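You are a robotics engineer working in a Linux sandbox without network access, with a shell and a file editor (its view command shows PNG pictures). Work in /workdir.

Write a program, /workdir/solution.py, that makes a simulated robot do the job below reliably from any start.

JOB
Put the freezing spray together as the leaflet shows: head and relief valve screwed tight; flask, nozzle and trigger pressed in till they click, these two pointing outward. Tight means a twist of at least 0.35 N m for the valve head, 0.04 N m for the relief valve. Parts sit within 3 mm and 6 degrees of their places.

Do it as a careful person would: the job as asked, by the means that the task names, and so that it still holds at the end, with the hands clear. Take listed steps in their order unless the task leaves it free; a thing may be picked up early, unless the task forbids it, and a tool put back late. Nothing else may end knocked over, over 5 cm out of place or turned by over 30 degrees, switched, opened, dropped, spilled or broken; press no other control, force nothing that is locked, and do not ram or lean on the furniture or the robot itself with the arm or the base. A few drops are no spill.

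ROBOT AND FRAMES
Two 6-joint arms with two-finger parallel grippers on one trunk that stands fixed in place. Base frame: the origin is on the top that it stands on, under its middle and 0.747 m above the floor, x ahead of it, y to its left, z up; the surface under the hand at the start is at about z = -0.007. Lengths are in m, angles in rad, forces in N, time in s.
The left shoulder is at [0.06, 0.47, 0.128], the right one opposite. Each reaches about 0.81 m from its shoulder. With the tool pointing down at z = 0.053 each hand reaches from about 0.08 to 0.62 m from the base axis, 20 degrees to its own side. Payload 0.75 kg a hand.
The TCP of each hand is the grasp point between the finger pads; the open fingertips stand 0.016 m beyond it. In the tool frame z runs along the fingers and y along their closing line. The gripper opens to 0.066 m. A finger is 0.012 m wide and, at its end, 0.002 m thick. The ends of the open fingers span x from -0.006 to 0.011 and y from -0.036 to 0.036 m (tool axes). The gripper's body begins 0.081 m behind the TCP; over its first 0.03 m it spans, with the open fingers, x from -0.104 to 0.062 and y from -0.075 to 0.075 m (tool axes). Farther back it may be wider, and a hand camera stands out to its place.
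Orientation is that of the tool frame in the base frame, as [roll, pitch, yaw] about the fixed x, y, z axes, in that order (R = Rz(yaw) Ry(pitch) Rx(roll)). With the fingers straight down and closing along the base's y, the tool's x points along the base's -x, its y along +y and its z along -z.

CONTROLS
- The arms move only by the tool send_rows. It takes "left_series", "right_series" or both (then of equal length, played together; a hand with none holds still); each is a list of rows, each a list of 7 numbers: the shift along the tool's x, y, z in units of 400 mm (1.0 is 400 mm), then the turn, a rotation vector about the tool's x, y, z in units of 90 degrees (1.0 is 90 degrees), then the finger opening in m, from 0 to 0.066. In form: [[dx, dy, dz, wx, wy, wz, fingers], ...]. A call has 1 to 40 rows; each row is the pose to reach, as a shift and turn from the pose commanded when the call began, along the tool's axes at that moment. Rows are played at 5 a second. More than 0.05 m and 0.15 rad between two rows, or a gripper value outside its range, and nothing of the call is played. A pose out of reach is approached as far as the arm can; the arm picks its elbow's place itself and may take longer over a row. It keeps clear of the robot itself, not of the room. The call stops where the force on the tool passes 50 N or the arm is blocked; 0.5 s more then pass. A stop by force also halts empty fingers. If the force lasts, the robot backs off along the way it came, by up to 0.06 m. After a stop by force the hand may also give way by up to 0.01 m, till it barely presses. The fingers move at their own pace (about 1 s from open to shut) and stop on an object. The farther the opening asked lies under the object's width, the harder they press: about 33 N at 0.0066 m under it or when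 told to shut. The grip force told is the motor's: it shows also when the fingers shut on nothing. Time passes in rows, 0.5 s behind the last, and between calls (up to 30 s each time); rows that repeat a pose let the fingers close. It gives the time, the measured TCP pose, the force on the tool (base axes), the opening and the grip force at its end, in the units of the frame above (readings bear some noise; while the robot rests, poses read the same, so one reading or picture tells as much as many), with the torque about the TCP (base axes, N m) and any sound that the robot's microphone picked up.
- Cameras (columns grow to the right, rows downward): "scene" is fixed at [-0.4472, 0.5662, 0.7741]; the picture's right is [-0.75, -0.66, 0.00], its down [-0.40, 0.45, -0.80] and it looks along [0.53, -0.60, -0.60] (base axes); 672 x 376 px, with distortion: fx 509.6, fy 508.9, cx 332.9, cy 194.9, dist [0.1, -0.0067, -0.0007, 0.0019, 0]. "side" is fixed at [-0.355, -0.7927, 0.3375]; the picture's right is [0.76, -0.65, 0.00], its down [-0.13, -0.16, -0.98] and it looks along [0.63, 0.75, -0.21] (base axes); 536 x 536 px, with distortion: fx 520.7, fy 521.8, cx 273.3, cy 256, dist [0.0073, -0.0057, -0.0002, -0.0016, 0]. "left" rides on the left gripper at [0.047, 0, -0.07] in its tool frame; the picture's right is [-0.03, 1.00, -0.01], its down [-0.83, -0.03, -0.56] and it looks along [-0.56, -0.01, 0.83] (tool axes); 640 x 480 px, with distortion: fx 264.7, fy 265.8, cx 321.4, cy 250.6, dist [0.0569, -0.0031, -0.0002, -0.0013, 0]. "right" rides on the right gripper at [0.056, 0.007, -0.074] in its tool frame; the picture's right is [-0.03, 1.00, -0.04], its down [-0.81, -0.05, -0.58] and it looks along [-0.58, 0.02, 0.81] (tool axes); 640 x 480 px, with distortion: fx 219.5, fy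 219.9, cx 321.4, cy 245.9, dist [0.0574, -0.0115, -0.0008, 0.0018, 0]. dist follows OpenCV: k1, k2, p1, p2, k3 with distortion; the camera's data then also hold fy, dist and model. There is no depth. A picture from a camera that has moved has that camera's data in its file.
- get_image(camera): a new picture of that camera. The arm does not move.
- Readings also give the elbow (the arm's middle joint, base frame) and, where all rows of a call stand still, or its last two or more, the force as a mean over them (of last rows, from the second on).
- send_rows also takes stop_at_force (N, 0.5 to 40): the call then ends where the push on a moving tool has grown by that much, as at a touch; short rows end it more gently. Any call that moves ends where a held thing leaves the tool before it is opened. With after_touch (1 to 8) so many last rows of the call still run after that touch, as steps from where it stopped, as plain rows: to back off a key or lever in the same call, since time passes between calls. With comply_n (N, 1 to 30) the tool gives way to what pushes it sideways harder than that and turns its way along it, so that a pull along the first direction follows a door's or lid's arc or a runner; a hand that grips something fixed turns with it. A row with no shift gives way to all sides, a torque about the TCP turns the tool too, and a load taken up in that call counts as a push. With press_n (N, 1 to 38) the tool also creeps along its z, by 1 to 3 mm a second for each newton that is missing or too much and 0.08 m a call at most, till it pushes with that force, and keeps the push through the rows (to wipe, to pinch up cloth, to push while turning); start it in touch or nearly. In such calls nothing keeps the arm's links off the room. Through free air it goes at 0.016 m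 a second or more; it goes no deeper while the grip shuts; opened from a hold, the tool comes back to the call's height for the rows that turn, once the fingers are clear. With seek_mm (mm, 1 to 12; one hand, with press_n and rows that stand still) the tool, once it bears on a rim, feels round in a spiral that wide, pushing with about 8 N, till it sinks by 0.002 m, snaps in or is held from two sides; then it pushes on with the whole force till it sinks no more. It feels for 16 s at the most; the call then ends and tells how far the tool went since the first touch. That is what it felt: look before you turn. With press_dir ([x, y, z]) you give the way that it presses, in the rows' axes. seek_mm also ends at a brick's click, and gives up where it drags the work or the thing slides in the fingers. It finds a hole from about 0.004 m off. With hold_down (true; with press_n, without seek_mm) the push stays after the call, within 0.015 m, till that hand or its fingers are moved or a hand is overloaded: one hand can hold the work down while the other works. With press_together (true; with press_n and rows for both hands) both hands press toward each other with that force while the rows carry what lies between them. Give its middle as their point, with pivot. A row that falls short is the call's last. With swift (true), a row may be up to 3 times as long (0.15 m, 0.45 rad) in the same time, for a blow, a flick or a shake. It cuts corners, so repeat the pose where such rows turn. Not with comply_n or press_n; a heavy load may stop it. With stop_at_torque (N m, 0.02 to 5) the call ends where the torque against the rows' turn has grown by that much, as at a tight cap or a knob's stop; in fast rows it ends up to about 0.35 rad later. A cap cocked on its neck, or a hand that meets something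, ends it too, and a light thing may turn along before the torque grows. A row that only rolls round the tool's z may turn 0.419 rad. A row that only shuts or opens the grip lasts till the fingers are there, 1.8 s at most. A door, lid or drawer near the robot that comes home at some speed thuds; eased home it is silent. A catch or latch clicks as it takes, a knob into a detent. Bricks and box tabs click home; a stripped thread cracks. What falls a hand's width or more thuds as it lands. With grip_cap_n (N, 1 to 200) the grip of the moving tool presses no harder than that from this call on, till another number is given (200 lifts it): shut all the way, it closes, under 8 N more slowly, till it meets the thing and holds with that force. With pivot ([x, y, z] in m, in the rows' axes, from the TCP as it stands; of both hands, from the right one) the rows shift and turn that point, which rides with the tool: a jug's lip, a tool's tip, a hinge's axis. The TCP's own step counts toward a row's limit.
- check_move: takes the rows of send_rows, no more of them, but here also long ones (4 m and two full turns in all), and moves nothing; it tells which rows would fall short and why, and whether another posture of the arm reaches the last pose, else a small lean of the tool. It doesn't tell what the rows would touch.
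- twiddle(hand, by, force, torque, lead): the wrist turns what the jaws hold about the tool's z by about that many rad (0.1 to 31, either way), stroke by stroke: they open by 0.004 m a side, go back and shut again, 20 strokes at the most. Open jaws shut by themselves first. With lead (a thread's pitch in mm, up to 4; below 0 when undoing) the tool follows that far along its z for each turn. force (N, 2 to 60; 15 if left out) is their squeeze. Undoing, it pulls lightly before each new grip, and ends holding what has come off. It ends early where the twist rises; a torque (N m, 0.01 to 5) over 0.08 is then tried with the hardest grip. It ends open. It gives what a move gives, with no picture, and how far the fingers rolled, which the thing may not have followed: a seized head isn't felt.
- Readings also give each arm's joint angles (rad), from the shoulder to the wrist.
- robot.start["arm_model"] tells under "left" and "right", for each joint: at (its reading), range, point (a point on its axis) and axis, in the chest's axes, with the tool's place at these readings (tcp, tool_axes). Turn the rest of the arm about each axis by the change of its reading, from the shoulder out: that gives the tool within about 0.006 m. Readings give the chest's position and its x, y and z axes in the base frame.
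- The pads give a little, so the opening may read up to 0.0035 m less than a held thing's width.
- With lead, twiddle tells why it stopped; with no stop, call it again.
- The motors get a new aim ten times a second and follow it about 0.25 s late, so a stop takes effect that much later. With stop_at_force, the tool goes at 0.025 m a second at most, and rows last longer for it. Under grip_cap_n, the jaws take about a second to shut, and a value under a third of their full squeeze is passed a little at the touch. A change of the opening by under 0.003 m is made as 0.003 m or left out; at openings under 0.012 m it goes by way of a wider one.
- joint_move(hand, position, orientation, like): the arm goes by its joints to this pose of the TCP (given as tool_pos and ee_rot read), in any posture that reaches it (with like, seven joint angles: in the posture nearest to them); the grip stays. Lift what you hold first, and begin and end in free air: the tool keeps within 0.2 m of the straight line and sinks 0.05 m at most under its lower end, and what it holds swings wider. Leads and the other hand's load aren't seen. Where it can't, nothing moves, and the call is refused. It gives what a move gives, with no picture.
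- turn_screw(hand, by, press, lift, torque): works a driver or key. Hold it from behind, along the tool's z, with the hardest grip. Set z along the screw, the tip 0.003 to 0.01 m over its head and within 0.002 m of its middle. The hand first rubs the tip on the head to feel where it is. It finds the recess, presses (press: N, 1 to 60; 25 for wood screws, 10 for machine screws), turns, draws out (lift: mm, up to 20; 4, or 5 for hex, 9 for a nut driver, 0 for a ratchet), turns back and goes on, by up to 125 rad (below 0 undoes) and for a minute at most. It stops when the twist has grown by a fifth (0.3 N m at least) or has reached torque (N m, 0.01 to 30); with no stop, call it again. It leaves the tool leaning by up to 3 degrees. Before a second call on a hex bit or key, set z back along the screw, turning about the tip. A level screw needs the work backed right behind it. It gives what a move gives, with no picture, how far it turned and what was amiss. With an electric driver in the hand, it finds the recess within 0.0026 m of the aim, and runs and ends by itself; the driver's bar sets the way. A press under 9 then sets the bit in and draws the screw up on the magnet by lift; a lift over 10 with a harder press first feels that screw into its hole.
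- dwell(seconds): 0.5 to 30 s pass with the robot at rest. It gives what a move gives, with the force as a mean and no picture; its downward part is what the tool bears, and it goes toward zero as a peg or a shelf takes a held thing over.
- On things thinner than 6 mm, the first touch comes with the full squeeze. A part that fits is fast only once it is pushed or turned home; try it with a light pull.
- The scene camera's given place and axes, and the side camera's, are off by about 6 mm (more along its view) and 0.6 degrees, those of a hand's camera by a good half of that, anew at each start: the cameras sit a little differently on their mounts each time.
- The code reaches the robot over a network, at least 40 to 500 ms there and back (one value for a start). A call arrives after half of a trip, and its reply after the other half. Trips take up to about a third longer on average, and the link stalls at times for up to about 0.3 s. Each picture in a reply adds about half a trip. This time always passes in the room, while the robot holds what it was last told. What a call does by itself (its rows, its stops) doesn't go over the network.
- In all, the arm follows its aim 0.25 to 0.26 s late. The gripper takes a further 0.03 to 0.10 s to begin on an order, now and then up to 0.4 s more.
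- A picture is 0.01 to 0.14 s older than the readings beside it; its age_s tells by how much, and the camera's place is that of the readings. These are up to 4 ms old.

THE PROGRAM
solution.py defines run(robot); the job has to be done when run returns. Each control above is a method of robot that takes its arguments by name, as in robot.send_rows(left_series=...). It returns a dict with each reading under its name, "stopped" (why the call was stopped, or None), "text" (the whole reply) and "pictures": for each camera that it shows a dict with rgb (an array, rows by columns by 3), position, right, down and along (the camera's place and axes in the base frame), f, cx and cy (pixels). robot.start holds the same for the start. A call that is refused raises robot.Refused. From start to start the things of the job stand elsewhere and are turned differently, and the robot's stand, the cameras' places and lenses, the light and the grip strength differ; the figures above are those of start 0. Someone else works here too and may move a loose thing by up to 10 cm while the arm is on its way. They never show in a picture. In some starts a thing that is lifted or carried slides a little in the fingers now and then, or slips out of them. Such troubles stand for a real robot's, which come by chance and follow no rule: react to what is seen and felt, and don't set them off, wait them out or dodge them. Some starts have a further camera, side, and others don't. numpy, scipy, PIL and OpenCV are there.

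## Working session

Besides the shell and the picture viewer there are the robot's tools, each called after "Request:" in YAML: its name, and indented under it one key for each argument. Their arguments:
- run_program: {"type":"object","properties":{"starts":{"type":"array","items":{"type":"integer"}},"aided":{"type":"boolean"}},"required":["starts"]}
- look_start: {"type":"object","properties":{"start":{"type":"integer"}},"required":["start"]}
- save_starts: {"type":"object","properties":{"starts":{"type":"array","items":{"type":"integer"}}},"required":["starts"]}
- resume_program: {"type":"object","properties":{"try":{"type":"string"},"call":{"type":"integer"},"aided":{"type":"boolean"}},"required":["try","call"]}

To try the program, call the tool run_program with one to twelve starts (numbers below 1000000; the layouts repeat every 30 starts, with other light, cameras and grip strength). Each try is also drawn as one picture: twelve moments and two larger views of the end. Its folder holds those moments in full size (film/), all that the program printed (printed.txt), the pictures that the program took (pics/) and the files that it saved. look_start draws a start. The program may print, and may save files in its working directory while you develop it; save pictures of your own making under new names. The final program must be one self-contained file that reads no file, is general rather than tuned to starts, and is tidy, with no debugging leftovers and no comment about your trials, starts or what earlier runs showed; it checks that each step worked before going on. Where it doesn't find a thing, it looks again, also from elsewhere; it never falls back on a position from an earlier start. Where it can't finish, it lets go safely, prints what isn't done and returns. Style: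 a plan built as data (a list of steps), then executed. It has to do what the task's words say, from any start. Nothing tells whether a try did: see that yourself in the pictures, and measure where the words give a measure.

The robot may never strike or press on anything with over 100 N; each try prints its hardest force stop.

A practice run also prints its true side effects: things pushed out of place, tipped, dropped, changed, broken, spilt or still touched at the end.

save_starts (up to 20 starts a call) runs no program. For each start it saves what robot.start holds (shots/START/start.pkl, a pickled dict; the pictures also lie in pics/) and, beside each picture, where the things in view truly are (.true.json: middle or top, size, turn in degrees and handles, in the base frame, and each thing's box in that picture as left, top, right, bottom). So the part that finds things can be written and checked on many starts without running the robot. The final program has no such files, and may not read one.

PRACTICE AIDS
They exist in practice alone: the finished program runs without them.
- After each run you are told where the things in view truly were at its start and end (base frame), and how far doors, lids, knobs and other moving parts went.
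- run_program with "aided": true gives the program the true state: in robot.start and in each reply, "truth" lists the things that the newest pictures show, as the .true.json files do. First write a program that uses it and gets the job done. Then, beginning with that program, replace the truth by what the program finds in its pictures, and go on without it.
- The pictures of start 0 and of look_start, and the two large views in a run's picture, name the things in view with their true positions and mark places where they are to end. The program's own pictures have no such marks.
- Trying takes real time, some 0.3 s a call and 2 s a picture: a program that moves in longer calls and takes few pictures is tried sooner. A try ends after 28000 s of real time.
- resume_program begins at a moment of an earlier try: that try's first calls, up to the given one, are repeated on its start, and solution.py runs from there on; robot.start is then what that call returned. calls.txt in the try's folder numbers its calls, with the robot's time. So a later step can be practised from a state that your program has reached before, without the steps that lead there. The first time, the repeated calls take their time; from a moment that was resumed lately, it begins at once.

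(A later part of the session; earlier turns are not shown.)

```bash
cd /workdir && cat lib/h_arm.py lib/g_world.py
```

```text
# ---------------------------------------------------------------- the arms

class Setback(Exception):
    """A step did not go as planned."""


def pointing(yaw, tilt=0.0):
    """The tool's axes with the camera facing yaw and the fingers tilted that way from down."""
    return rot(Z * yaw) @ rot(-Y * tilt) @ np.diag([-1.0, 1.0, -1.0])


TIPS = np.array([3, 0, 16.8]) * MM
FINE, FAIR, ROUGH = spread([0.5, 0.5, 1.5], 0.8), spread([0.9, 0.9, 1.5], 1), spread([2, 2, 3], 1.5)
WIDE_OPEN = 0.066


class Arm:
    """Moves a hand to true poses, aiming past each joint's sag and friction."""

    FRICTION = np.array([2.4, 13, 6, 2, 2.8, 2]) * 1e-3
    SCATTER = np.array([1.2, 2.5, 4, 0.8, 2.2, 1.2]) * 1e-3
    STIFFNESS = np.array([200, 290, 450, 60, 60, 20])
    REACH = 0.585

    def __init__(self, job, side):
        self.job, self.side = job, side
        self.tool = job.world.tools[side]
        self.aim, self.fingers = self.tool.joints, WIDE_OPEN
        self.bias = np.zeros(6)
        self.sign = np.sign(self.tool.shoulder[1])
        self.inward = -self.sign * np.pi / 2

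    @property
    def pose(self):
        return self.tool.pose

    def reading(self, name):
        return np.array(self.job.reply[f"{self.side}_{name}"])

    def station(self, x, y, z):
        """The hand looking down and inward, with y counted toward its own side."""
        return frame([x, self.sign * y, z], pointing(self.inward))

    def swing(self, pose):
        """How far the hand is turned from facing inward."""
        return wrap(bearing(pose[:3, 1]) - np.pi / 2 - self.inward)

    def within_reach(self, pose):
        """The pose, drawn toward the shoulder if the arm would be stretched there."""
        wrist = apply(pose, -0.2 * Z) - self.tool.shoulder
        excess = norm(wrist[:2]) - np.sqrt(max(self.REACH ** 2 - wrist[2] ** 2, 0))
        return shifted(pose, -max(excess, 0) * unit(wrist * [1, 1, 0]))

    def joints_for(self, goal):
        joints = self.tool.joints_for(goal)
        if joints is None:
            raise Setback(f"the {self.side} arm does not reach")
        return joints

    def aim_for(self, joints, change, force=0.0):
        """The aim that leaves the joints here after a change, pressing down with a force."""
        lift = self.tool.linkage.forward(joints)[1][2]
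        lever = abs(lift[1])
        sag = np.array([0, 0.06 * lever - 0.006, 0.016 * lever, 0, 0, 0]) + self.bias
        friction = self.FRICTION + np.array([0, 0.018 * (lever - 0.3), 0, 0, 0, 0])
        sense = np.sign(change) * (abs(change) > 0.0005)
        return joints - sag + sense * friction - lift * force / self.STIFFNESS

    def send(self, aims, **options):
        """Play joint aims as rows."""
        for first in range(0, len(aims), 40):
            back = inverse(self.tool.linkage.forward(self.aim)[0])
            steps = [back @ self.tool.linkage.forward(aim)[0] for aim in aims[first:first + 40]]
            rows = [np.r_[s[:3, 3] / 0.4, rotvec(s[:3, :3]) / (np.pi / 2), self.fingers].tolist()
                    for s in steps]
            reply = self.job.call("send_rows", **{self.side + "_series": rows}, **options)
            self.aim = aims[first + len(rows) - 1]
            if reply["stopped"]:
                self.aim = self.tool.joints
                raise Setback(reply["stopped"])

    def anchor(self, joints=None):
        """Give the arm an absolute aim where it stands, so that later rows start from a known one."""
        joints = self.tool.joints if joints is None else joints
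        self.aim = self.aim_for(joints, joints - self.tool.joints)
        pose = self.tool.linkage.forward(self.aim)[0]
        self.job.call("joint_move", hand=self.side, position=pose[:3, 3].tolist(),
                      orientation=Rotation.from_matrix(pose[:3, :3]).as_euler("xyz").tolist(),
                      like=np.insert(self.aim, 2, 0).tolist())

    def move(self, *goals, step=0.033):
        """Go through the goals along straight lines."""
        aims, pose, joints = [], self.pose, self.tool.joints
        for goal in goals:
            way = twist_between(pose, goal)
            count = int(max(norm(way[:3]) / step, norm(way[3:]) / 0.11)) + 1
            for i in range(count):
                before, joints = joints, self.joints_for(nudged(pose, way * (i + 1) / count))
                aims.append(self.aim_for(joints, (joints - before) * count))
            pose = goal
        self.send(aims + aims[-1:] * 2)

    def correction(self, goal, lever, leeway):
        """A small joint change toward the goal by as few joints as will do, and the miss."""
        reach, weights = self.pose[:3, :3] @ lever, 1 / leeway[:, None]
        miss = (weights * carried(twist_between(self.pose, goal)[:, None], reach))[:, 0]
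        slopes = weights * carried(self.tool.jacobian, reach)
        options = []
        for moving in product((0, 1), repeat=6):
            used = slopes * moving
            change = np.linalg.lstsq(used, miss, rcond=1e-3)[0]
            options.append((norm(used @ change - miss) ** 2 + np.sum((used * self.SCATTER) ** 2) / 2,
                            change))
        return min(options, key=lambda option: option[0])[1], norm(miss)

    def settle(self, goal, lever=TIPS, leeway=FINE):
        """Ease the hand onto a goal, minding most the point at this lever in the tool's axes."""
        if self.correction(goal, lever, spread(6, 2))[1] > 1:
            self.move(goal, step=0.02)
        for _ in range(8):
            change, miss = self.correction(goal, lever, leeway)
            if miss < 1.2 or not change.any():
                return
            joints = self.tool.joints + change
            self.send([self.aim_for(joints, change)] * 2)
            self.bias = np.clip(self.bias + 0.3 * (self.tool.joints - joints), -0.012, 0.012)

    def creep(self, goal, force=0.0):
        joints = self.joints_for(goal)
        self.send([self.aim_for(joints, joints - self.tool.joints, force)] * 2)

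    def bear(self, force):
        """Press down where the hand stands."""
        down = np.linalg.lstsq(self.tool.jacobian, np.r_[-0.005 * Z, 0, 0, 0], rcond=1e-2)[0]
        self.send([self.aim_for(self.tool.joints, down, force)] * 3)

    def grip(self, opening, **options):
        """Set the fingers, and let the arm stop pressing."""
        self.fingers = float(np.clip(opening, 0, WIDE_OPEN))
        self.send([self.aim_for(self.tool.joints, np.zeros(6))] * 4, **options)

    def view(self):
        data = self.job.robot.get_image(camera=self.side)["pictures"][self.side]
        return View(self.job.world.cameras[self.side], self.job.reply, data)


# ---------------------------------------------------------------- the scene

TRUNK = Body(TRUNK_SHAPE, np.eye(4))


class Thing(Node):
    """A part of the spray, or the stand. It has no parent while its place is unknown."""

    def __init__(self, belief, name):
        super().__init__(belief)
        self.name = name
        self.round = name not in ("head", "nozzle", "trigger", "stand")

    @property
    def shape(self):
        squashed = self.name in SQUASHED and isinstance(self.parent, Tool)
        return (SQUASHED if squashed else SHAPES)[self.name]


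class Camera(Node):
    """A hand's camera. The dark grey fingers show how it sits, and what colour cast it has."""

    def __init__(self, belief, tool, data):
        picture, hand = Picture(data), tool.body(np.eye(4))
        super().__init__(belief, tool, inverse(tool.stated) @ picture.stated, spread(2.6, 0.2))
        slopes = -carried(self.local_slopes(), -self.local[:3, 3])
        prior = slopes @ belief.cov @ slopes.T + np.diag(spread(0.15, 0.1) ** 2)
        fit = Fit(picture, self.local, hand, (), prior)
        if fit.support > 0.6:
            belief.update(slopes, prior, fit.information, fit.pull)
        points = np.vstack([(solid.points + solid.points.mean(0)) / 2
                            for solid in hand.shape.solids if solid.colour == "black"])
        rgb = remap(picture.rgb, picture.project(apply(inverse(self.local), hand.world(points))))
        grey = rgb[rgb.sum(1) <= np.percentile(rgb.sum(1), 70)].mean(0) + 1
        self.cast = np.clip(grey / grey.mean(), 0.8, 1.2)


class View:
    """A hand camera's picture with the readings at which it was taken."""

    def __init__(self, camera, reply, data):
        self.camera, self.reply, self.picture = camera, reply, Picture(data, camera.cast)


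class World:
    """The places of the things and of the hands, kept up to date from the hands' pictures."""

    SIGHT = 0.42

    def __init__(self, start):
        self.belief = belief = Belief()
        self.size = belief.add([0.04])
        self.table = Node(belief, None, frame(-0.005 * Z))
        self.things = {name: Thing(belief, name) for name in SHAPES}
        self.tools = {side: Tool(belief, side, start) for side in ("left", "right")}
        self.cameras = {side: Camera(belief, tool, start["pictures"][side])
                        for side, tool in self.tools.items()}

    @property
    def scale(self):
        return 0.97 * np.exp(self.belief.mean[self.size[0]])

    @property
    def mm(self):
        """A millimetre of the shapes, in metres."""
        return self.scale * MM

    def read(self, reply):
        for tool in self.tools.values():
            tool.read(reply)

    def body(self, thing, pose=None):
        return Body(thing.shape, thing.pose if pose is None else pose, self.scale)

    def bodies(self, *but):
        return [self.body(thing) for thing in self.things.values()
                if thing.parent and thing not in but]

    def screens(self, thing):
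        return [TRUNK, *(tool.body() for tool in self.tools.values()), *self.bodies(thing)]

    def patch(self, view, camera, body, slack=0.0):
        """The pixels round a body; none if it is out of sight."""
        middle = apply(inverse(camera), body.world(body.shape.middle))
        reach = (view.picture.focal[0] * (body.shape.radius * body.factor + slack) / middle[2]
                 if middle[2] > 0.01 and norm(middle) < self.SIGHT else 0)
        (left, top), (right, bottom) = (np.clip(view.picture.project(middle) + side, 0, 2000)
                                        .astype(int) for side in (-reach, reach))
        return view.picture.rgb[top:bottom, left:right]

    def fit(self, thing, view):
        """Fit the thing's outline near where it is believed to be; None if it is out of sight."""
        self.read(view.reply)
        camera, body = view.camera, self.body(thing)
        if not self.patch(view, camera.pose, body).size:
            return None
        ray = body.pose[:3, 3] - camera.pose[:3, 3]
        slopes = thing.slopes() - carried(camera.slopes(), ray)
        slopes[:3, self.size[0]] -= ray
        prior = slopes @ self.belief.cov @ slopes.T + self.model_error(body, ray)
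        fit = Fit.best(view.picture, camera.pose, body, self.screens(thing), prior)
        fit.slopes = slopes
        return fit

    @staticmethod
    def model_error(body, ray):
        """What a fit may be off by because the shape and its blurred edges are not quite true."""
        blur = np.hypot(0.1, 0.7 * norm(ray))
        error = np.diag(spread(blur, blur / body.shape.radius / DEG) ** 2)
        error[:3, :3] += np.outer(ray, ray) * (blur / body.shape.radius) ** 2
        return error

    def observe(self, thing, view, least=0.5):
        """Learn from a view that should show this share of a thing; tell how far it bears it out."""
        fit = self.fit(thing, view)
        if not fit or fit.seen < least or fit.length < 30:
            return 0.0
        if fit.support > 0.5:
            self.belief.update(fit.slopes, fit.prior, fit.information, fit.pull)
        return fit.support - 0.5

    def lead(self, thing, view, places, span):
        """The pose within span of any of the places that a view bears out best, and how well."""
        self.read(view.reply)
        camera, screens = view.camera.pose, self.screens(thing)
        twists, found = (2 * SCATTER[:256] - 1) * span, []
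        for place in places:
            body = self.body(thing, place)
            patch = self.patch(view, camera, body, span[0])[::2, ::2]
            if not all(likeness(colour, patch).sum() > 1
                       for colour in set(thing.shape.colours) - {"rough"}):
                continue
            outline = Outline(view.picture, camera, body, screens)
            if len(outline.index) > max(0.5 * outline.whole, 10):
                scores = edge_scores(view.picture, camera, outline, place[:3, 3], twists, 2)
                found.append((scores.max(), nudged(place, twists[scores.argmax()])))
        prior = np.diag(spread([3, 3, 6], [2, 2, 0.1 if thing.round else 8]) ** 2)
        fits = [Fit(view.picture, camera, self.body(thing, pose), screens, prior)
                for _, pose in sorted(found, key=lambda item: -item[0])[:6]]
        return max([(fit.support * ramp(fit.seen, 0, 0.7), fit.body.pose) for fit in fits],
                   key=lambda item: item[0], default=(0.0, None))

    def search(self, thing, views, parent, places, span, sigmas):
        """Put the thing near the one of the places that all views together bear out best."""
        leads = [self.lead(thing, view, places, span) for view in views]
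        before = self.belief.copy()
        best = 0.22, thing.parent, thing.nominal, before
        for i in np.argsort([-score for score, _ in leads])[:4]:
            if leads[i][0] < 0.5 or best[0] > 0.9:
                break
            place = inverse(parent.pose) @ leads[i][1]
            thing.put(parent, place, sigmas)
            order = sorted(range(len(views)), key=lambda j: abs(j - i))
            merit = sum(self.observe(thing, views[j]) for j in order)
            if merit > best[0]:
                best = merit, parent, place, self.belief.copy()
            self.belief.restore(before)
        _, thing.parent, thing.nominal, belief = best
        self.belief.restore(belief)
        return belief is not before

    def locate(self, thing, views):
        """Search the views for a thing that stands on the table or on the stand."""
        name, stand, level = thing.name, self.things["stand"], self.table.pose[2, 3]
        turn = [0, 0, 0 if thing.round else 16]
        span, sigmas = spread([27, 27, 0], turn), spread([15, 15, 0.3], turn)
        if thing is stand:
            span = spread([22, 22, 0], [0, 0, 8])
            places = [pose @ frame(-np.multiply(RESTS[guide], [1, 1, 0]) * self.mm)
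                      for guide in ("ring", "valve") if self.things[guide].parent is self.table
                      for pose in all_turns(frame([*self.things[guide].pose[:2, 3], level]), 24)]
            if stand.parent:
                places += [shifted(stand.pose, [x, y, 0])
                           for x, y in product(np.linspace(-0.08, 0.08, 5), repeat=2)]
        elif name in ("tube", "nozzle", "trigger"):
            rest = stand.pose @ frame(np.multiply(RESTS[name], self.mm))
            places = all_turns(rest, 1 if thing.round else 12) if stand.parent else []
            sigmas = spread([8, 8, 1], [3, 3, turn[2]])
        else:
            tiles = [frame([x, y, level]) for x in np.arange(-0.08, 0.45, 0.05)
                     for y in np.arange(-0.5, 0.51, 0.05)]
            if name in RESTS:
                tiles, sigmas[2] = [shifted(tile, 0.01 * Z) for tile in tiles], 0.006
            elif stand.parent:
                tiles = [tile for tile in tiles if not self.floor_under(tile)]
            places = [pose for tile in tiles for pose in all_turns(tile, 1 if thing.round else 12)]
        return self.search(thing, views, self.table, places, span, sigmas)

    def floor_under(self, pose, rim=np.zeros((1, 3))):
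        """How high the stand's plate or bars lie under a rim of points at a pose, in mm."""
        stand = self.body(self.things["stand"])
        points = stand.local(apply(pose, rim * self.mm)) * [1, 1, 0]
        return max([top for top in (8, 15.9)
                    if stand.shape.blocks(points + (top - 1) * Z, points + (top + 1) * Z).any()],
                   default=0)

    def relief(self, tool, *but):
        """What stands in a hand's way."""
        robot = [TRUNK]
        for other in self.tools.values():
            robot += [Body(SHOULDER_SHAPE, frame(other.shoulder))] + [other.body()] * (other is not tool)
        return Relief(robot + self.bodies(*but), self.table.pose[2, 3])


class Relief:
    """How high things stand over each spot of the table."""

    CELL, CELLS = 0.002, 700

    def __init__(self, bodies, floor):
        heights = np.full((self.CELLS, self.CELLS), floor, np.float32)
        solids = [body.world(solid.points) for body in bodies for solid in body.shape.solids]
        for points in sorted(solids, key=lambda points: points[:, 2].max()):
            cv2.fillConvexPoly(heights, cv2.convexHull(self.cells(points)), points[:, 2].max())
        self.widened = {0: heights}

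    def cells(self, points):
        return np.clip(points[:, :2] / self.CELL + self.CELLS / 2, 0, self.CELLS - 1).astype(np.int32)

    def lack(self, points, margin):
        """How far each point would have to rise to top everything within a margin of it."""
        if margin not in self.widened:
            size = 2 * round(margin / self.CELL) + 1
            disc = cv2.getStructuringElement(cv2.MORPH_ELLIPSE, (size, size))
            self.widened[margin] = cv2.dilate(self.widened[0], disc)
        column, row = self.cells(points).T
        return self.widened[margin][row, column] - points[:, 2]
```

```bash
cd /workdir && cat w/dev.py w/show.sh w/lg.sh w/pv.py w/build.sh
```

```text
# ======== development wrapper (not part of the final program)
import os,pickle,time,traceback
cv2.setNumThreads(1)
np.set_printoptions(precision=1,suppress=True,linewidth=220)
NAMES=dict(foot='spray foot',flask='spray flask',sleeve='insulating sleeve',ring='seal ring',tube='dip tube',head='valve head',valve='relief valve',nozzle='spray nozzle',trigger='spray trigger',stand='spray parts stand')
TRUTH={}; LOG=[]; TILES=[]; FITS=[]; _out=open('log.txt','w')
def say(*a): _out.write(' '.join(str(x) for x in a)+'\n'); _out.flush()
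_print=print
def print(*a): say('##',*a); _print(*a)
def tpose(n):
    T=TRUTH; k=T['spray flask']['size'][2]/.127 if 'spray parts stand' not in T else T['spray parts stand']['size'][0]/.22
    t=T[NAMES[n]]; R=rot(Z*(t.get('yaw',0)+(180 if n=='trigger' else 0))*DEG)
    z=t['foot_top_z'][0] if 'foot_top_z' in t else t['top_z']-.0045*k
    return frame(np.r_[t['centre'][:2],z+(.05*k if n=='trigger' else 0)]+R@X*k*dict(nozzle=-.0285,trigger=-.0155).get(n,0),R)
def tile(fit,label='',S=200):
    o=fit.outline()
    if o is None: return None
    lo,hi=o.pixels.min(0),o.pixels.max(0); c=(lo+hi)/2; s=S*.7/max((hi-lo).max(),30)
    im=cv2.warpAffine(fit.picture.rgb[...,::-1].clip(0,255).astype(np.uint8),np.array([[s,0,S/2-s*c[0]],[0,s,S/2-s*c[1]]]),(S,S),flags=cv2.INTER_CUBIC); im=(255*(im/255)**.8).astype(np.uint8)
    for u in o.pixels: cv2.circle(im,tuple(int(v) for v in ((u-c)*s+S/2)*8),6,(255,255,0),-1,cv2.LINE_AA,3)
    im=im[::-1,::-1].copy()
    for col,t in(((0,0,0),3),((0,255,255),1)): cv2.putText(im,f'{label} {fit.support:.2f} s{fit.seen:.1f} m{fit.surprise:.1f}',(2,12),0,.4,col,t)
    return im
class Short(dict):
    def __repr__(s): return f"<{s['name'].split()[-1]} {s['centre']} y{s.get('yaw')} t{s.get('tilt')} z{s.get('foot_top_z',s.get('top_z'))}>"
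class Spy:
    def __init__(s,r): s.r=r; s.start=r.start; s.Refused=r.Refused; s.note(r.start,'start',{})
    def note(s,r,name,kw):
        TRUTH.update({t['name']:Short(t) for t in r.get('truth',[])}); LOG.append(dict(r,call=name,kw=kw,pictures={c:{**p,'rgb':None} for c,p in r.get('pictures',{}).items()}))
    def __getattr__(s,name):
        def f(**kw):
            r=getattr(s.r,name)(**kw); s.note(r,name,kw)
            if 'time' in r:
                h=kw.get('hand') or('left' if 'left_series' in kw else 'right'); o={a:(len(b) if "series" in a else np.round(b,3).tolist()) for a,b in kw.items() if "hand" not in kw}
                extra=[l for l in r['text'].split('\n') if not l.startswith(('time','left_','right_','chest','left joints','right joints')) and l.strip()]
                say(f"  {CALL0[0]+len(LOG)-1} t{r['time']} {name.replace('send_rows','')}{h[0] if 'hand' in kw else ''}",str(o).replace('_series','').replace("'",''),np.array(r[h+'_tool_pos'])*1000,'F',r[h+'_ft_force'],'T',r[h+'_wrist_torque'],f"op{r[h+'_opening']*1000:.1f} g{r[h+'_gripper_force']}",*extra)
            return r
        return f
_fit=World.fit; QUIET=[0]
def _logged(self,thing,view):
    f=_fit(self,thing,view)
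    if f and not QUIET[0] and f.seen>.2 and f.length>30:
        label=f"{view.n}{view.camera.parent.side[0]} {thing.name}"
        say(f'    fit {label} sup{f.support:.2f} seen{f.seen:.2f} len{f.length:.0f} m{f.surprise:.1f}',f.twist/spread(1,1))
        key=lambda b:next((k for k,s in SHAPES.items() if s is b.shape),None) or next((k+'*' for k,s in SQUASHED.items() if s is b.shape),None) or ('trunk' if b.shape is TRUNK_SHAPE else next(round(t.opening/MM,1) for t in self.tools.values() if t.body().shape is b.shape))
        FITS.append(dict(n=view.n,side=view.camera.parent.side,cast=view.camera.cast,camera=f.camera,prior=f.prior,bodies=[(key(b),b.pose,b.factor/MM) for b in(f.body,*f.screens)],support=f.support,held=isinstance(thing.parent,Tool)))
        if f.support<.55 or f.surprise>4:
            t=tile(f,label)
            if t is not None: TILES.append(t)
    return f
World.fit=_logged
def _wrap(cls,name,before=None,after=None):
    g=getattr(cls,name)
    def f(*a,**k):
        if before: before(*a,**k)
        r=g(*a,**k)
        if after: after(r,*a,**k)
        return r
    setattr(cls,name,f)
def _q(v): QUIET[0]=v
_wrap(World,'search',lambda *a:_q(1),lambda r,w,t,V,*a:(_q(0),say('search',t.name,len(V),r,t.pose[:3,3]*1000,f'{bearing(t.pose[:3,0])/DEG:.0f}',TRUTH.get(NAMES[t.name]))))
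_wrap(View,'__init__',after=lambda r,v,*a:setattr(v,'n',len(LOG)-1))
_wrap(Handler,'sink',after=lambda r,j,a,g:say('sink left',f'{r*1000:.1f}',j.clicked))
_wrap(Handler,'pick',after=lambda r,j,a,n:say('in hand',n,f'swing {a.swing(a.pose)/DEG:.0f}',(j.world.body(j.things[n],j.things[n].local).world(PARTS[n].tips*Z)-TIPS)*1000,j.things[n].local[:2,2]/DEG,f'op {a.tool.opening*1000-PARTS[n].width*j.world.scale:.1f}'))
_wrap(Job,'turn',lambda j,*a:setattr(j,'_n',len(j.twists)),lambda r,j,n,*a:say('turn',n,j.strokes[n],' '.join(f'{t*100:.0f}' for t in j.twists[j._n:])))
def rel(n):
    """true pose of a part on its carrier"""
    try:
        k=TRUTH['spray parts stand']['size'][0]/.22; L=inverse(tpose(PARTS[n].on))@tpose(n)
        return f"{n}{L[:3,3]*1000-np.array(PARTS[n].seat)*k}y{wrap(bearing(L[:3,0])-bearing(PARTS[n].seat))/DEG:.0f}t{TRUTH[NAMES[n]].get('tilt',0)}"
    except KeyError: return ''
def _nodes(j): w=j.world; return [None,w.table,j.spot,*w.things.values(),*w.tools.values(),*[t.parent for t in w.tools.values()],*w.cameras.values()]
def _plain(o): return {k:v for k,v in vars(o).items() if isinstance(v,(int,float,str,np.ndarray,np.generic)) or k in('mounted','strokes','twists')}
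CALL0=[0]; START0=[None]
def checkpoint(j,name):
    w=j.world; N=_nodes(j); n=CALL0[0]+len(LOG)-1; A=[None,*j.arms]
    pickle.dump(dict(call=n,belief=(w.belief.mean,w.belief.cov),nodes=[(N.index(x.parent),_plain(x)) for x in N[1:]],arms=[_plain(a) for a in j.arms],job=_plain(j),roles={k:A.index(getattr(j,k)) for k in('holder','worker','steadying')},truth={k:dict(v) for k,v in TRUTH.items()},reply={k:v for k,v in j.reply.items() if k!='pictures'}),open(f'ck_{name}.pkl','wb'))
    if not os.path.exists('start.pkl'): pickle.dump(START0[0] or j.robot.start,open('start.pkl','wb'))
    return n
def restore(robot,run,step):
    d=pickle.load(open(f'/workdir/runs/{run}/ck_{step}.pkl','rb')); robot.start=START0[0]=pickle.load(open(f'/workdir/runs/{run}/start.pkl','rb')); j=Job(robot); j.reply=d['reply']; w=j.world; N=_nodes(j); CALL0[0]=d['call']
    w.belief.mean,w.belief.cov=d['belief']; vars(j).update(d['job']); TRUTH.update({k:Short(v) for k,v in d['truth'].items()})
    for x,(p,v) in zip(N[1:],d['nodes']): x.parent=N[p]; vars(x).update(v)
    for a,v in zip(j.arms,d['arms']): vars(a).update(v)
    for k,i in d['roles'].items(): setattr(j,k,[None,*j.arms][i])
    return j
_attempt=attempt; T0=time.time()
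def attempt(job,action,*a):
    i=next((i for i,s in enumerate(PLAN) if s[1:]==(action,*a)),None)
    if os.path.exists('/workdir/STOP') or os.path.exists('STOP'): raise RuntimeError('stopped by hand')
    n=checkpoint(job,i) if i is not None and not os.path.exists(f'ck_{i}.pkl') else CALL0[0]+len(LOG)-1
    say(f'== {i} {action.__name__}',*a,f'call {n} real {time.time()-T0:.0f} k {job.world.scale:.3f}')
    r=_attempt(job,action,*a)
    if TRUTH and i is not None and i>1: say('true',*[rel(n) for n in(a or job.mounted[1:]*(i>12))])
    return r
_run=run
def run(robot):
    t0=time.time(); c0=time.process_time()
    try: _run(Spy(robot))
    except Exception: say(traceback.format_exc()); print("CRASH",traceback.format_exc()[-200:])
    finally:
        print(f'{len(LOG)} calls, {time.time()-t0:.0f} s, cpu {time.process_time()-c0:.0f} s'); pickle.dump(LOG,open('log.pkl','wb')); pickle.dump(FITS,open('fits.pkl','wb'))
        for j in range(0,len(TILES),60):
            tl=TILES[j:j+60]
            while len(tl)%10: tl.append(0*tl[0])
            cv2.imwrite(f'fits{j//60}.jpg',np.vstack([np.hstack(tl[i:i+10]) for i in range(0,len(tl),10)]),[1,92])
#!/bin/bash
# brief log of the newest (or given) run
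d=${1:-$(ls -d /workdir/runs/* | tail -1)}
grep -v "^    fit" $d/log.txt | grep -E -v "^  [0-9].* g[0-9.]+( stops so far.*N)?$" | cut -c1-${2:-230}
#!/bin/bash
# lg.sh run from to  (call numbers)
awk -v a=$2 -v b=$3 '/^  [0-9]/{n=$1} n>=a&&n<=b' /workdir/runs/$1/log.txt | sed -E 's/ T \[[^]]*\]//; s/\{position[^}]*\}//; s/ +/ /g' | cut -c1-${4:-170}
# pv.py run cols crop(1/0) n...   pictures by log index
exec(open('/workdir/w/ld.py').read())
L,_,_=load('/workdir/runs/'+sys.argv[1]); cols=int(sys.argv[2]); crop=float(sys.argv[3]); tl=[]
for n in sys.argv[4:]:
    if ':' in n: r,n=n.split(':'); L=load('/workdir/runs/'+r)[0]
    im=cv2.imread(list(L[int(n)]['pictures'].values())[-1]['file'])[::-1,::-1]; w,h=int(320*crop),int(240*crop); cy=min(280,480-h)
    im=cv2.resize((255*(im[cy-h:cy+h,320-w:320+w]/255)**.75).astype(np.uint8),(480,360),interpolation=cv2.INTER_AREA if crop>.75 else cv2.INTER_CUBIC); cv2.putText(im,n,(5,18),0,.55,(0,255,255),1); tl.append(im)
sheet(tl,cols)
#!/bin/bash
# build.sh [final | experiment files...]
cd /workdir
if [ "$1" = final ]; then cat lib/*.py > solution.py; else cat lib/*.py "$@" w/dev.py > solution.py; fi
python3 -m py_compile solution.py && wc -l solution.py
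```

```bash
cd /workdir && w/show.sh runs/038_start0 200 | sed -n 1,140p
```

```text
== 0 survey call 0 real 0 k 0.970
search foot 8 True [138.3 -15.2  -5. ] 0 <foot [0.134, -0.01, 0.006] y-97.0 t0 z[-0.007, 0.019]>
search ring 8 True [ 110.  -144.6   10.1] 0 <ring [0.104, -0.141, 0.011] yNone tNone z0.013>
search valve 8 True [  76.7 -229.8    2.3] 0 <valve [0.07, -0.227, 0.017] y-145.0 t0 z[0.001, 0.032]>
search stand 8 True [ 130.2 -221.6   -5.1] -100 <stand [0.123, -0.22, 0.045] y-100.0 t0 z[-0.007, 0.097]>
search head 8 True [153.3 128.3  -5. ] -87 <head [0.148, 0.131, 0.018] y-88.0 t0 z[-0.007, 0.042]>
search tube 8 True [ 177.8 -179.2    7. ] -100 <tube [0.171, -0.178, 0.057] y-103.0 t0 z[0.005, 0.11]>
search nozzle 8 True [  88.6 -271.2   24.7] -100 <nozzle [0.074, -0.296, 0.041] y-100.0 t0 z[0.023, 0.06]>
search trigger 8 True [ 163.3 -282.    52. ] -100 <trigger [0.15, -0.296, 0.037] y80.0 t0 z[0.001, 0.073]>
search sleeve 8 True [210.2 309.8  -5. ] 0 <sleeve [0.205, 0.312, 0.031] y-121.0 t0 z[-0.007, 0.068]>
search flask 8 True [219.4 187.1  -5. ] 0 <flask [0.213, 0.189, 0.056] y-133.0 t0 z[-0.007, 0.12]>
== 1 set_foot call 21 real 94 k 0.991
== 2 mount flask call 22 real 112 k 0.991
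in hand flask swing -0 [ 0.9  0.  -0.3] [0.4 0.1] op -1.0
sink left 0.6 False
  53 t102.5  {left: 3} [135.4 -13.7 122.9] F [-0.2, 5.6, 28.2] T [-0.18, 0.25, 0.0] op32.4 g33.0 heard: snap
true flask[0. 0. 0.]y-38t0
== 3 mount sleeve call 59 real 167 k 0.993
in hand sleeve swing -0 [ 0.4  0.  -1. ] [ 0.5 -0.6] op -1.3
sink left -1.3 False
true sleeve[0.  0.  0.2]y-46t0
== 4 mount ring call 104 real 226 k 0.993
in hand ring swing -99 [ 1.2  0.2 -0.4] [-6.9 -0.7] op -8.3
true ring[ 0.7  2.1 -0.9]y135t0
== 5 mount tube call 136 real 293 k 0.993
in hand tube swing -0 [-0.1  0.1 -0.1] [-11.9   0.4] op -1.1
sink left -0.9 False
true tube[-0.7  0.7  0.9]y32t0
== 6 mount head call 193 real 357 k 0.992
in hand head swing 30 [-0.3 -0.1  0.4] [1.2 0.3] op -0.8
sink left -1.1 False
true head[0.  0.  7.3]y85t0
== 7 steady call 244 real 423 k 0.993
true
== 8 screw head call 258 real 445 k 0.994
turn head 1 7
turn head 2 7
turn head 3 11
turn head 4 14
turn head 5 10
turn head 6 8
turn head 7 7
turn head 8 8
turn head 9 8
turn head 10 8
turn head 11 8
turn head 12 8 6 7 6 8 2 10 5 3 3 4 8 8 6 7
turn head 13 8 4 6 5 4 10 6 8 9 6 6 8 8 7 8
turn head 14 9 6 4 4 7 4 7 7 5 5 7 7 10 8 7
turn head 15 10 9 10 12 12 15 8 12 9 7 6 7 6 8 10
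turn head 16 2 10 5 4 6 5 5 5 8 5 7 10 8 8 9
turn head 17 5 7 6 6 8 8 6 5 8 3 8 9 2 4 7
turn head 18 8 5 1 2 4 9 4 6 3 8 7 9 8 8 10
turn head 19 7 8 8 3 5 7 2 11 4 8 6 3 9 3 4
turn head 20 9 6 7 5 3 4 7 7 7 10 7 7 10 11 8
true head[2.8 1.5 2.3]y15t3
## Setback (screw the valve head tight): the head does not come tight
== None recover call 519 real 1771 k 0.994
== 8 screw head call 523 real 1788 k 0.994
turn head 21 7 8 11 13 8 6 7 5 6 13 6 5 9 5 6
turn head 22 10 7 9 9 10 10 6 9 5 10 6 9 11 9 4
turn head 23 11 5 7 4 3 7 6 9 5 5 6 4 6 6 7
turn head 24 8 10 4 8 11 5 7 4 5 4 4 8 4 9 3
turn head 25 4 10 7 9 7 4 4 5 6 7 3 9 9 15 9
turn head 26 12 19 24 15 19 27 40 41 57
true head[0.  0.  0.3]y-120t0
== 9 face call 647 real 2380 k 0.994
search head 1 True [140.4  -4.7 111.5] 103 <head [0.134, -0.002, 0.134] y102.0 t0 z[0.11, 0.158]>
turn head 26 40
search head 1 True [142.6  -4.3 110.9] 11 <head [0.135, -0.002, 0.134] y10.0 t0 z[0.11, 0.159]>
true
== 10 screw valve call 677 real 2471 k 0.994
in hand valve swing 15 [-0.4  0.3  0.2] [-0.7  0. ] op -1.3
sink left -1.4 False
turn valve 0 7
turn valve 1 7
turn valve 2 2
turn valve 3 4
turn valve 4 3
turn valve 5 2
turn valve 6 6
turn valve 7 4
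turn valve 8 -1
turn valve 9 0
turn valve 10 5
turn valve 11 2 4 4 5 2 2
turn valve 12 2 2 0 6 8 18
turn valve 13 20
true valve[0.  0.  0.7]y31t0
== 11 mount trigger call 777 real 3371 k 0.994
in hand trigger swing -9 [ 0.9 -0.  -0.7] [1.7 0.9] op -0.9
sink left 1.9 False
  816 t1132.3  {right: 3} [129.4  -9.  170. ] F [0.9, 3.5, 20.2] T [-0.43, 0.02, 0.05] op12.8 g33.1 heard: snap
true trigger[-0.3  0.2 -0.3]y0t0
== 12 mount nozzle call 822 real 3521 k 0.994
in hand nozzle swing -9 [-0.3 -0.1  0.1] [ 0.6 -0.6] op -1.0
sink left 9.5 False
  868 t1203.7  {press_n: 8, seek_mm: 3, right: 3} [156.7  -1.9 191.2] F [1.3, 5.9, 7.1] T [-0.15, -0.06, 0.05] op4.4 g33.0 the right tool went since the first touch: [-0.0021, 0.0021, -0.0051] stopped
  877 t1214.4  {right: 3} [156.6  -3.1 186.2] F [1.1, 8.5, 24.6] T [0.14, -0.03, -0.02] op4.4 g33.2 heard: snap
true nozzle[-0.3 -0.4  1. ]y-3t1
== 13 snug call 883 real 3741 k 0.994
turn head 26 8 47 80
true flask[0. 0. 0.]y-38t0 sleeve[1.4 0.1 0.2]y-41t0 ring[2.8 0.3 0.1]y-129t0 tube[0.  0.  0.9]y31t0 head[0.  0.  0.3]y-121t0 valve[0.  0.  0.7]y32t0 trigger[-0.1 -0.2 -0.3]y1t0 nozzle[0.1 0.2 1. ]y-3
== 14 finish call 899 real 3786 k 0.994
true flask[0. 0. 0.]y-38t0 sleeve[-0.8  0.6  0.2]y-41t0 ring[2.8 0.3 0.1]y-129t0 tube[0.  0.  0.9]y31t0 head[0.  0.  0.3]y-121t0 valve[0.  0.  0.7]y32t0 trigger[-0.1 -0.2 -0.3]y1t0 nozzle[ 0.1  0.2 -0
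## The spray is put together.
## 910 calls, 3857 s, cpu 86 s
```

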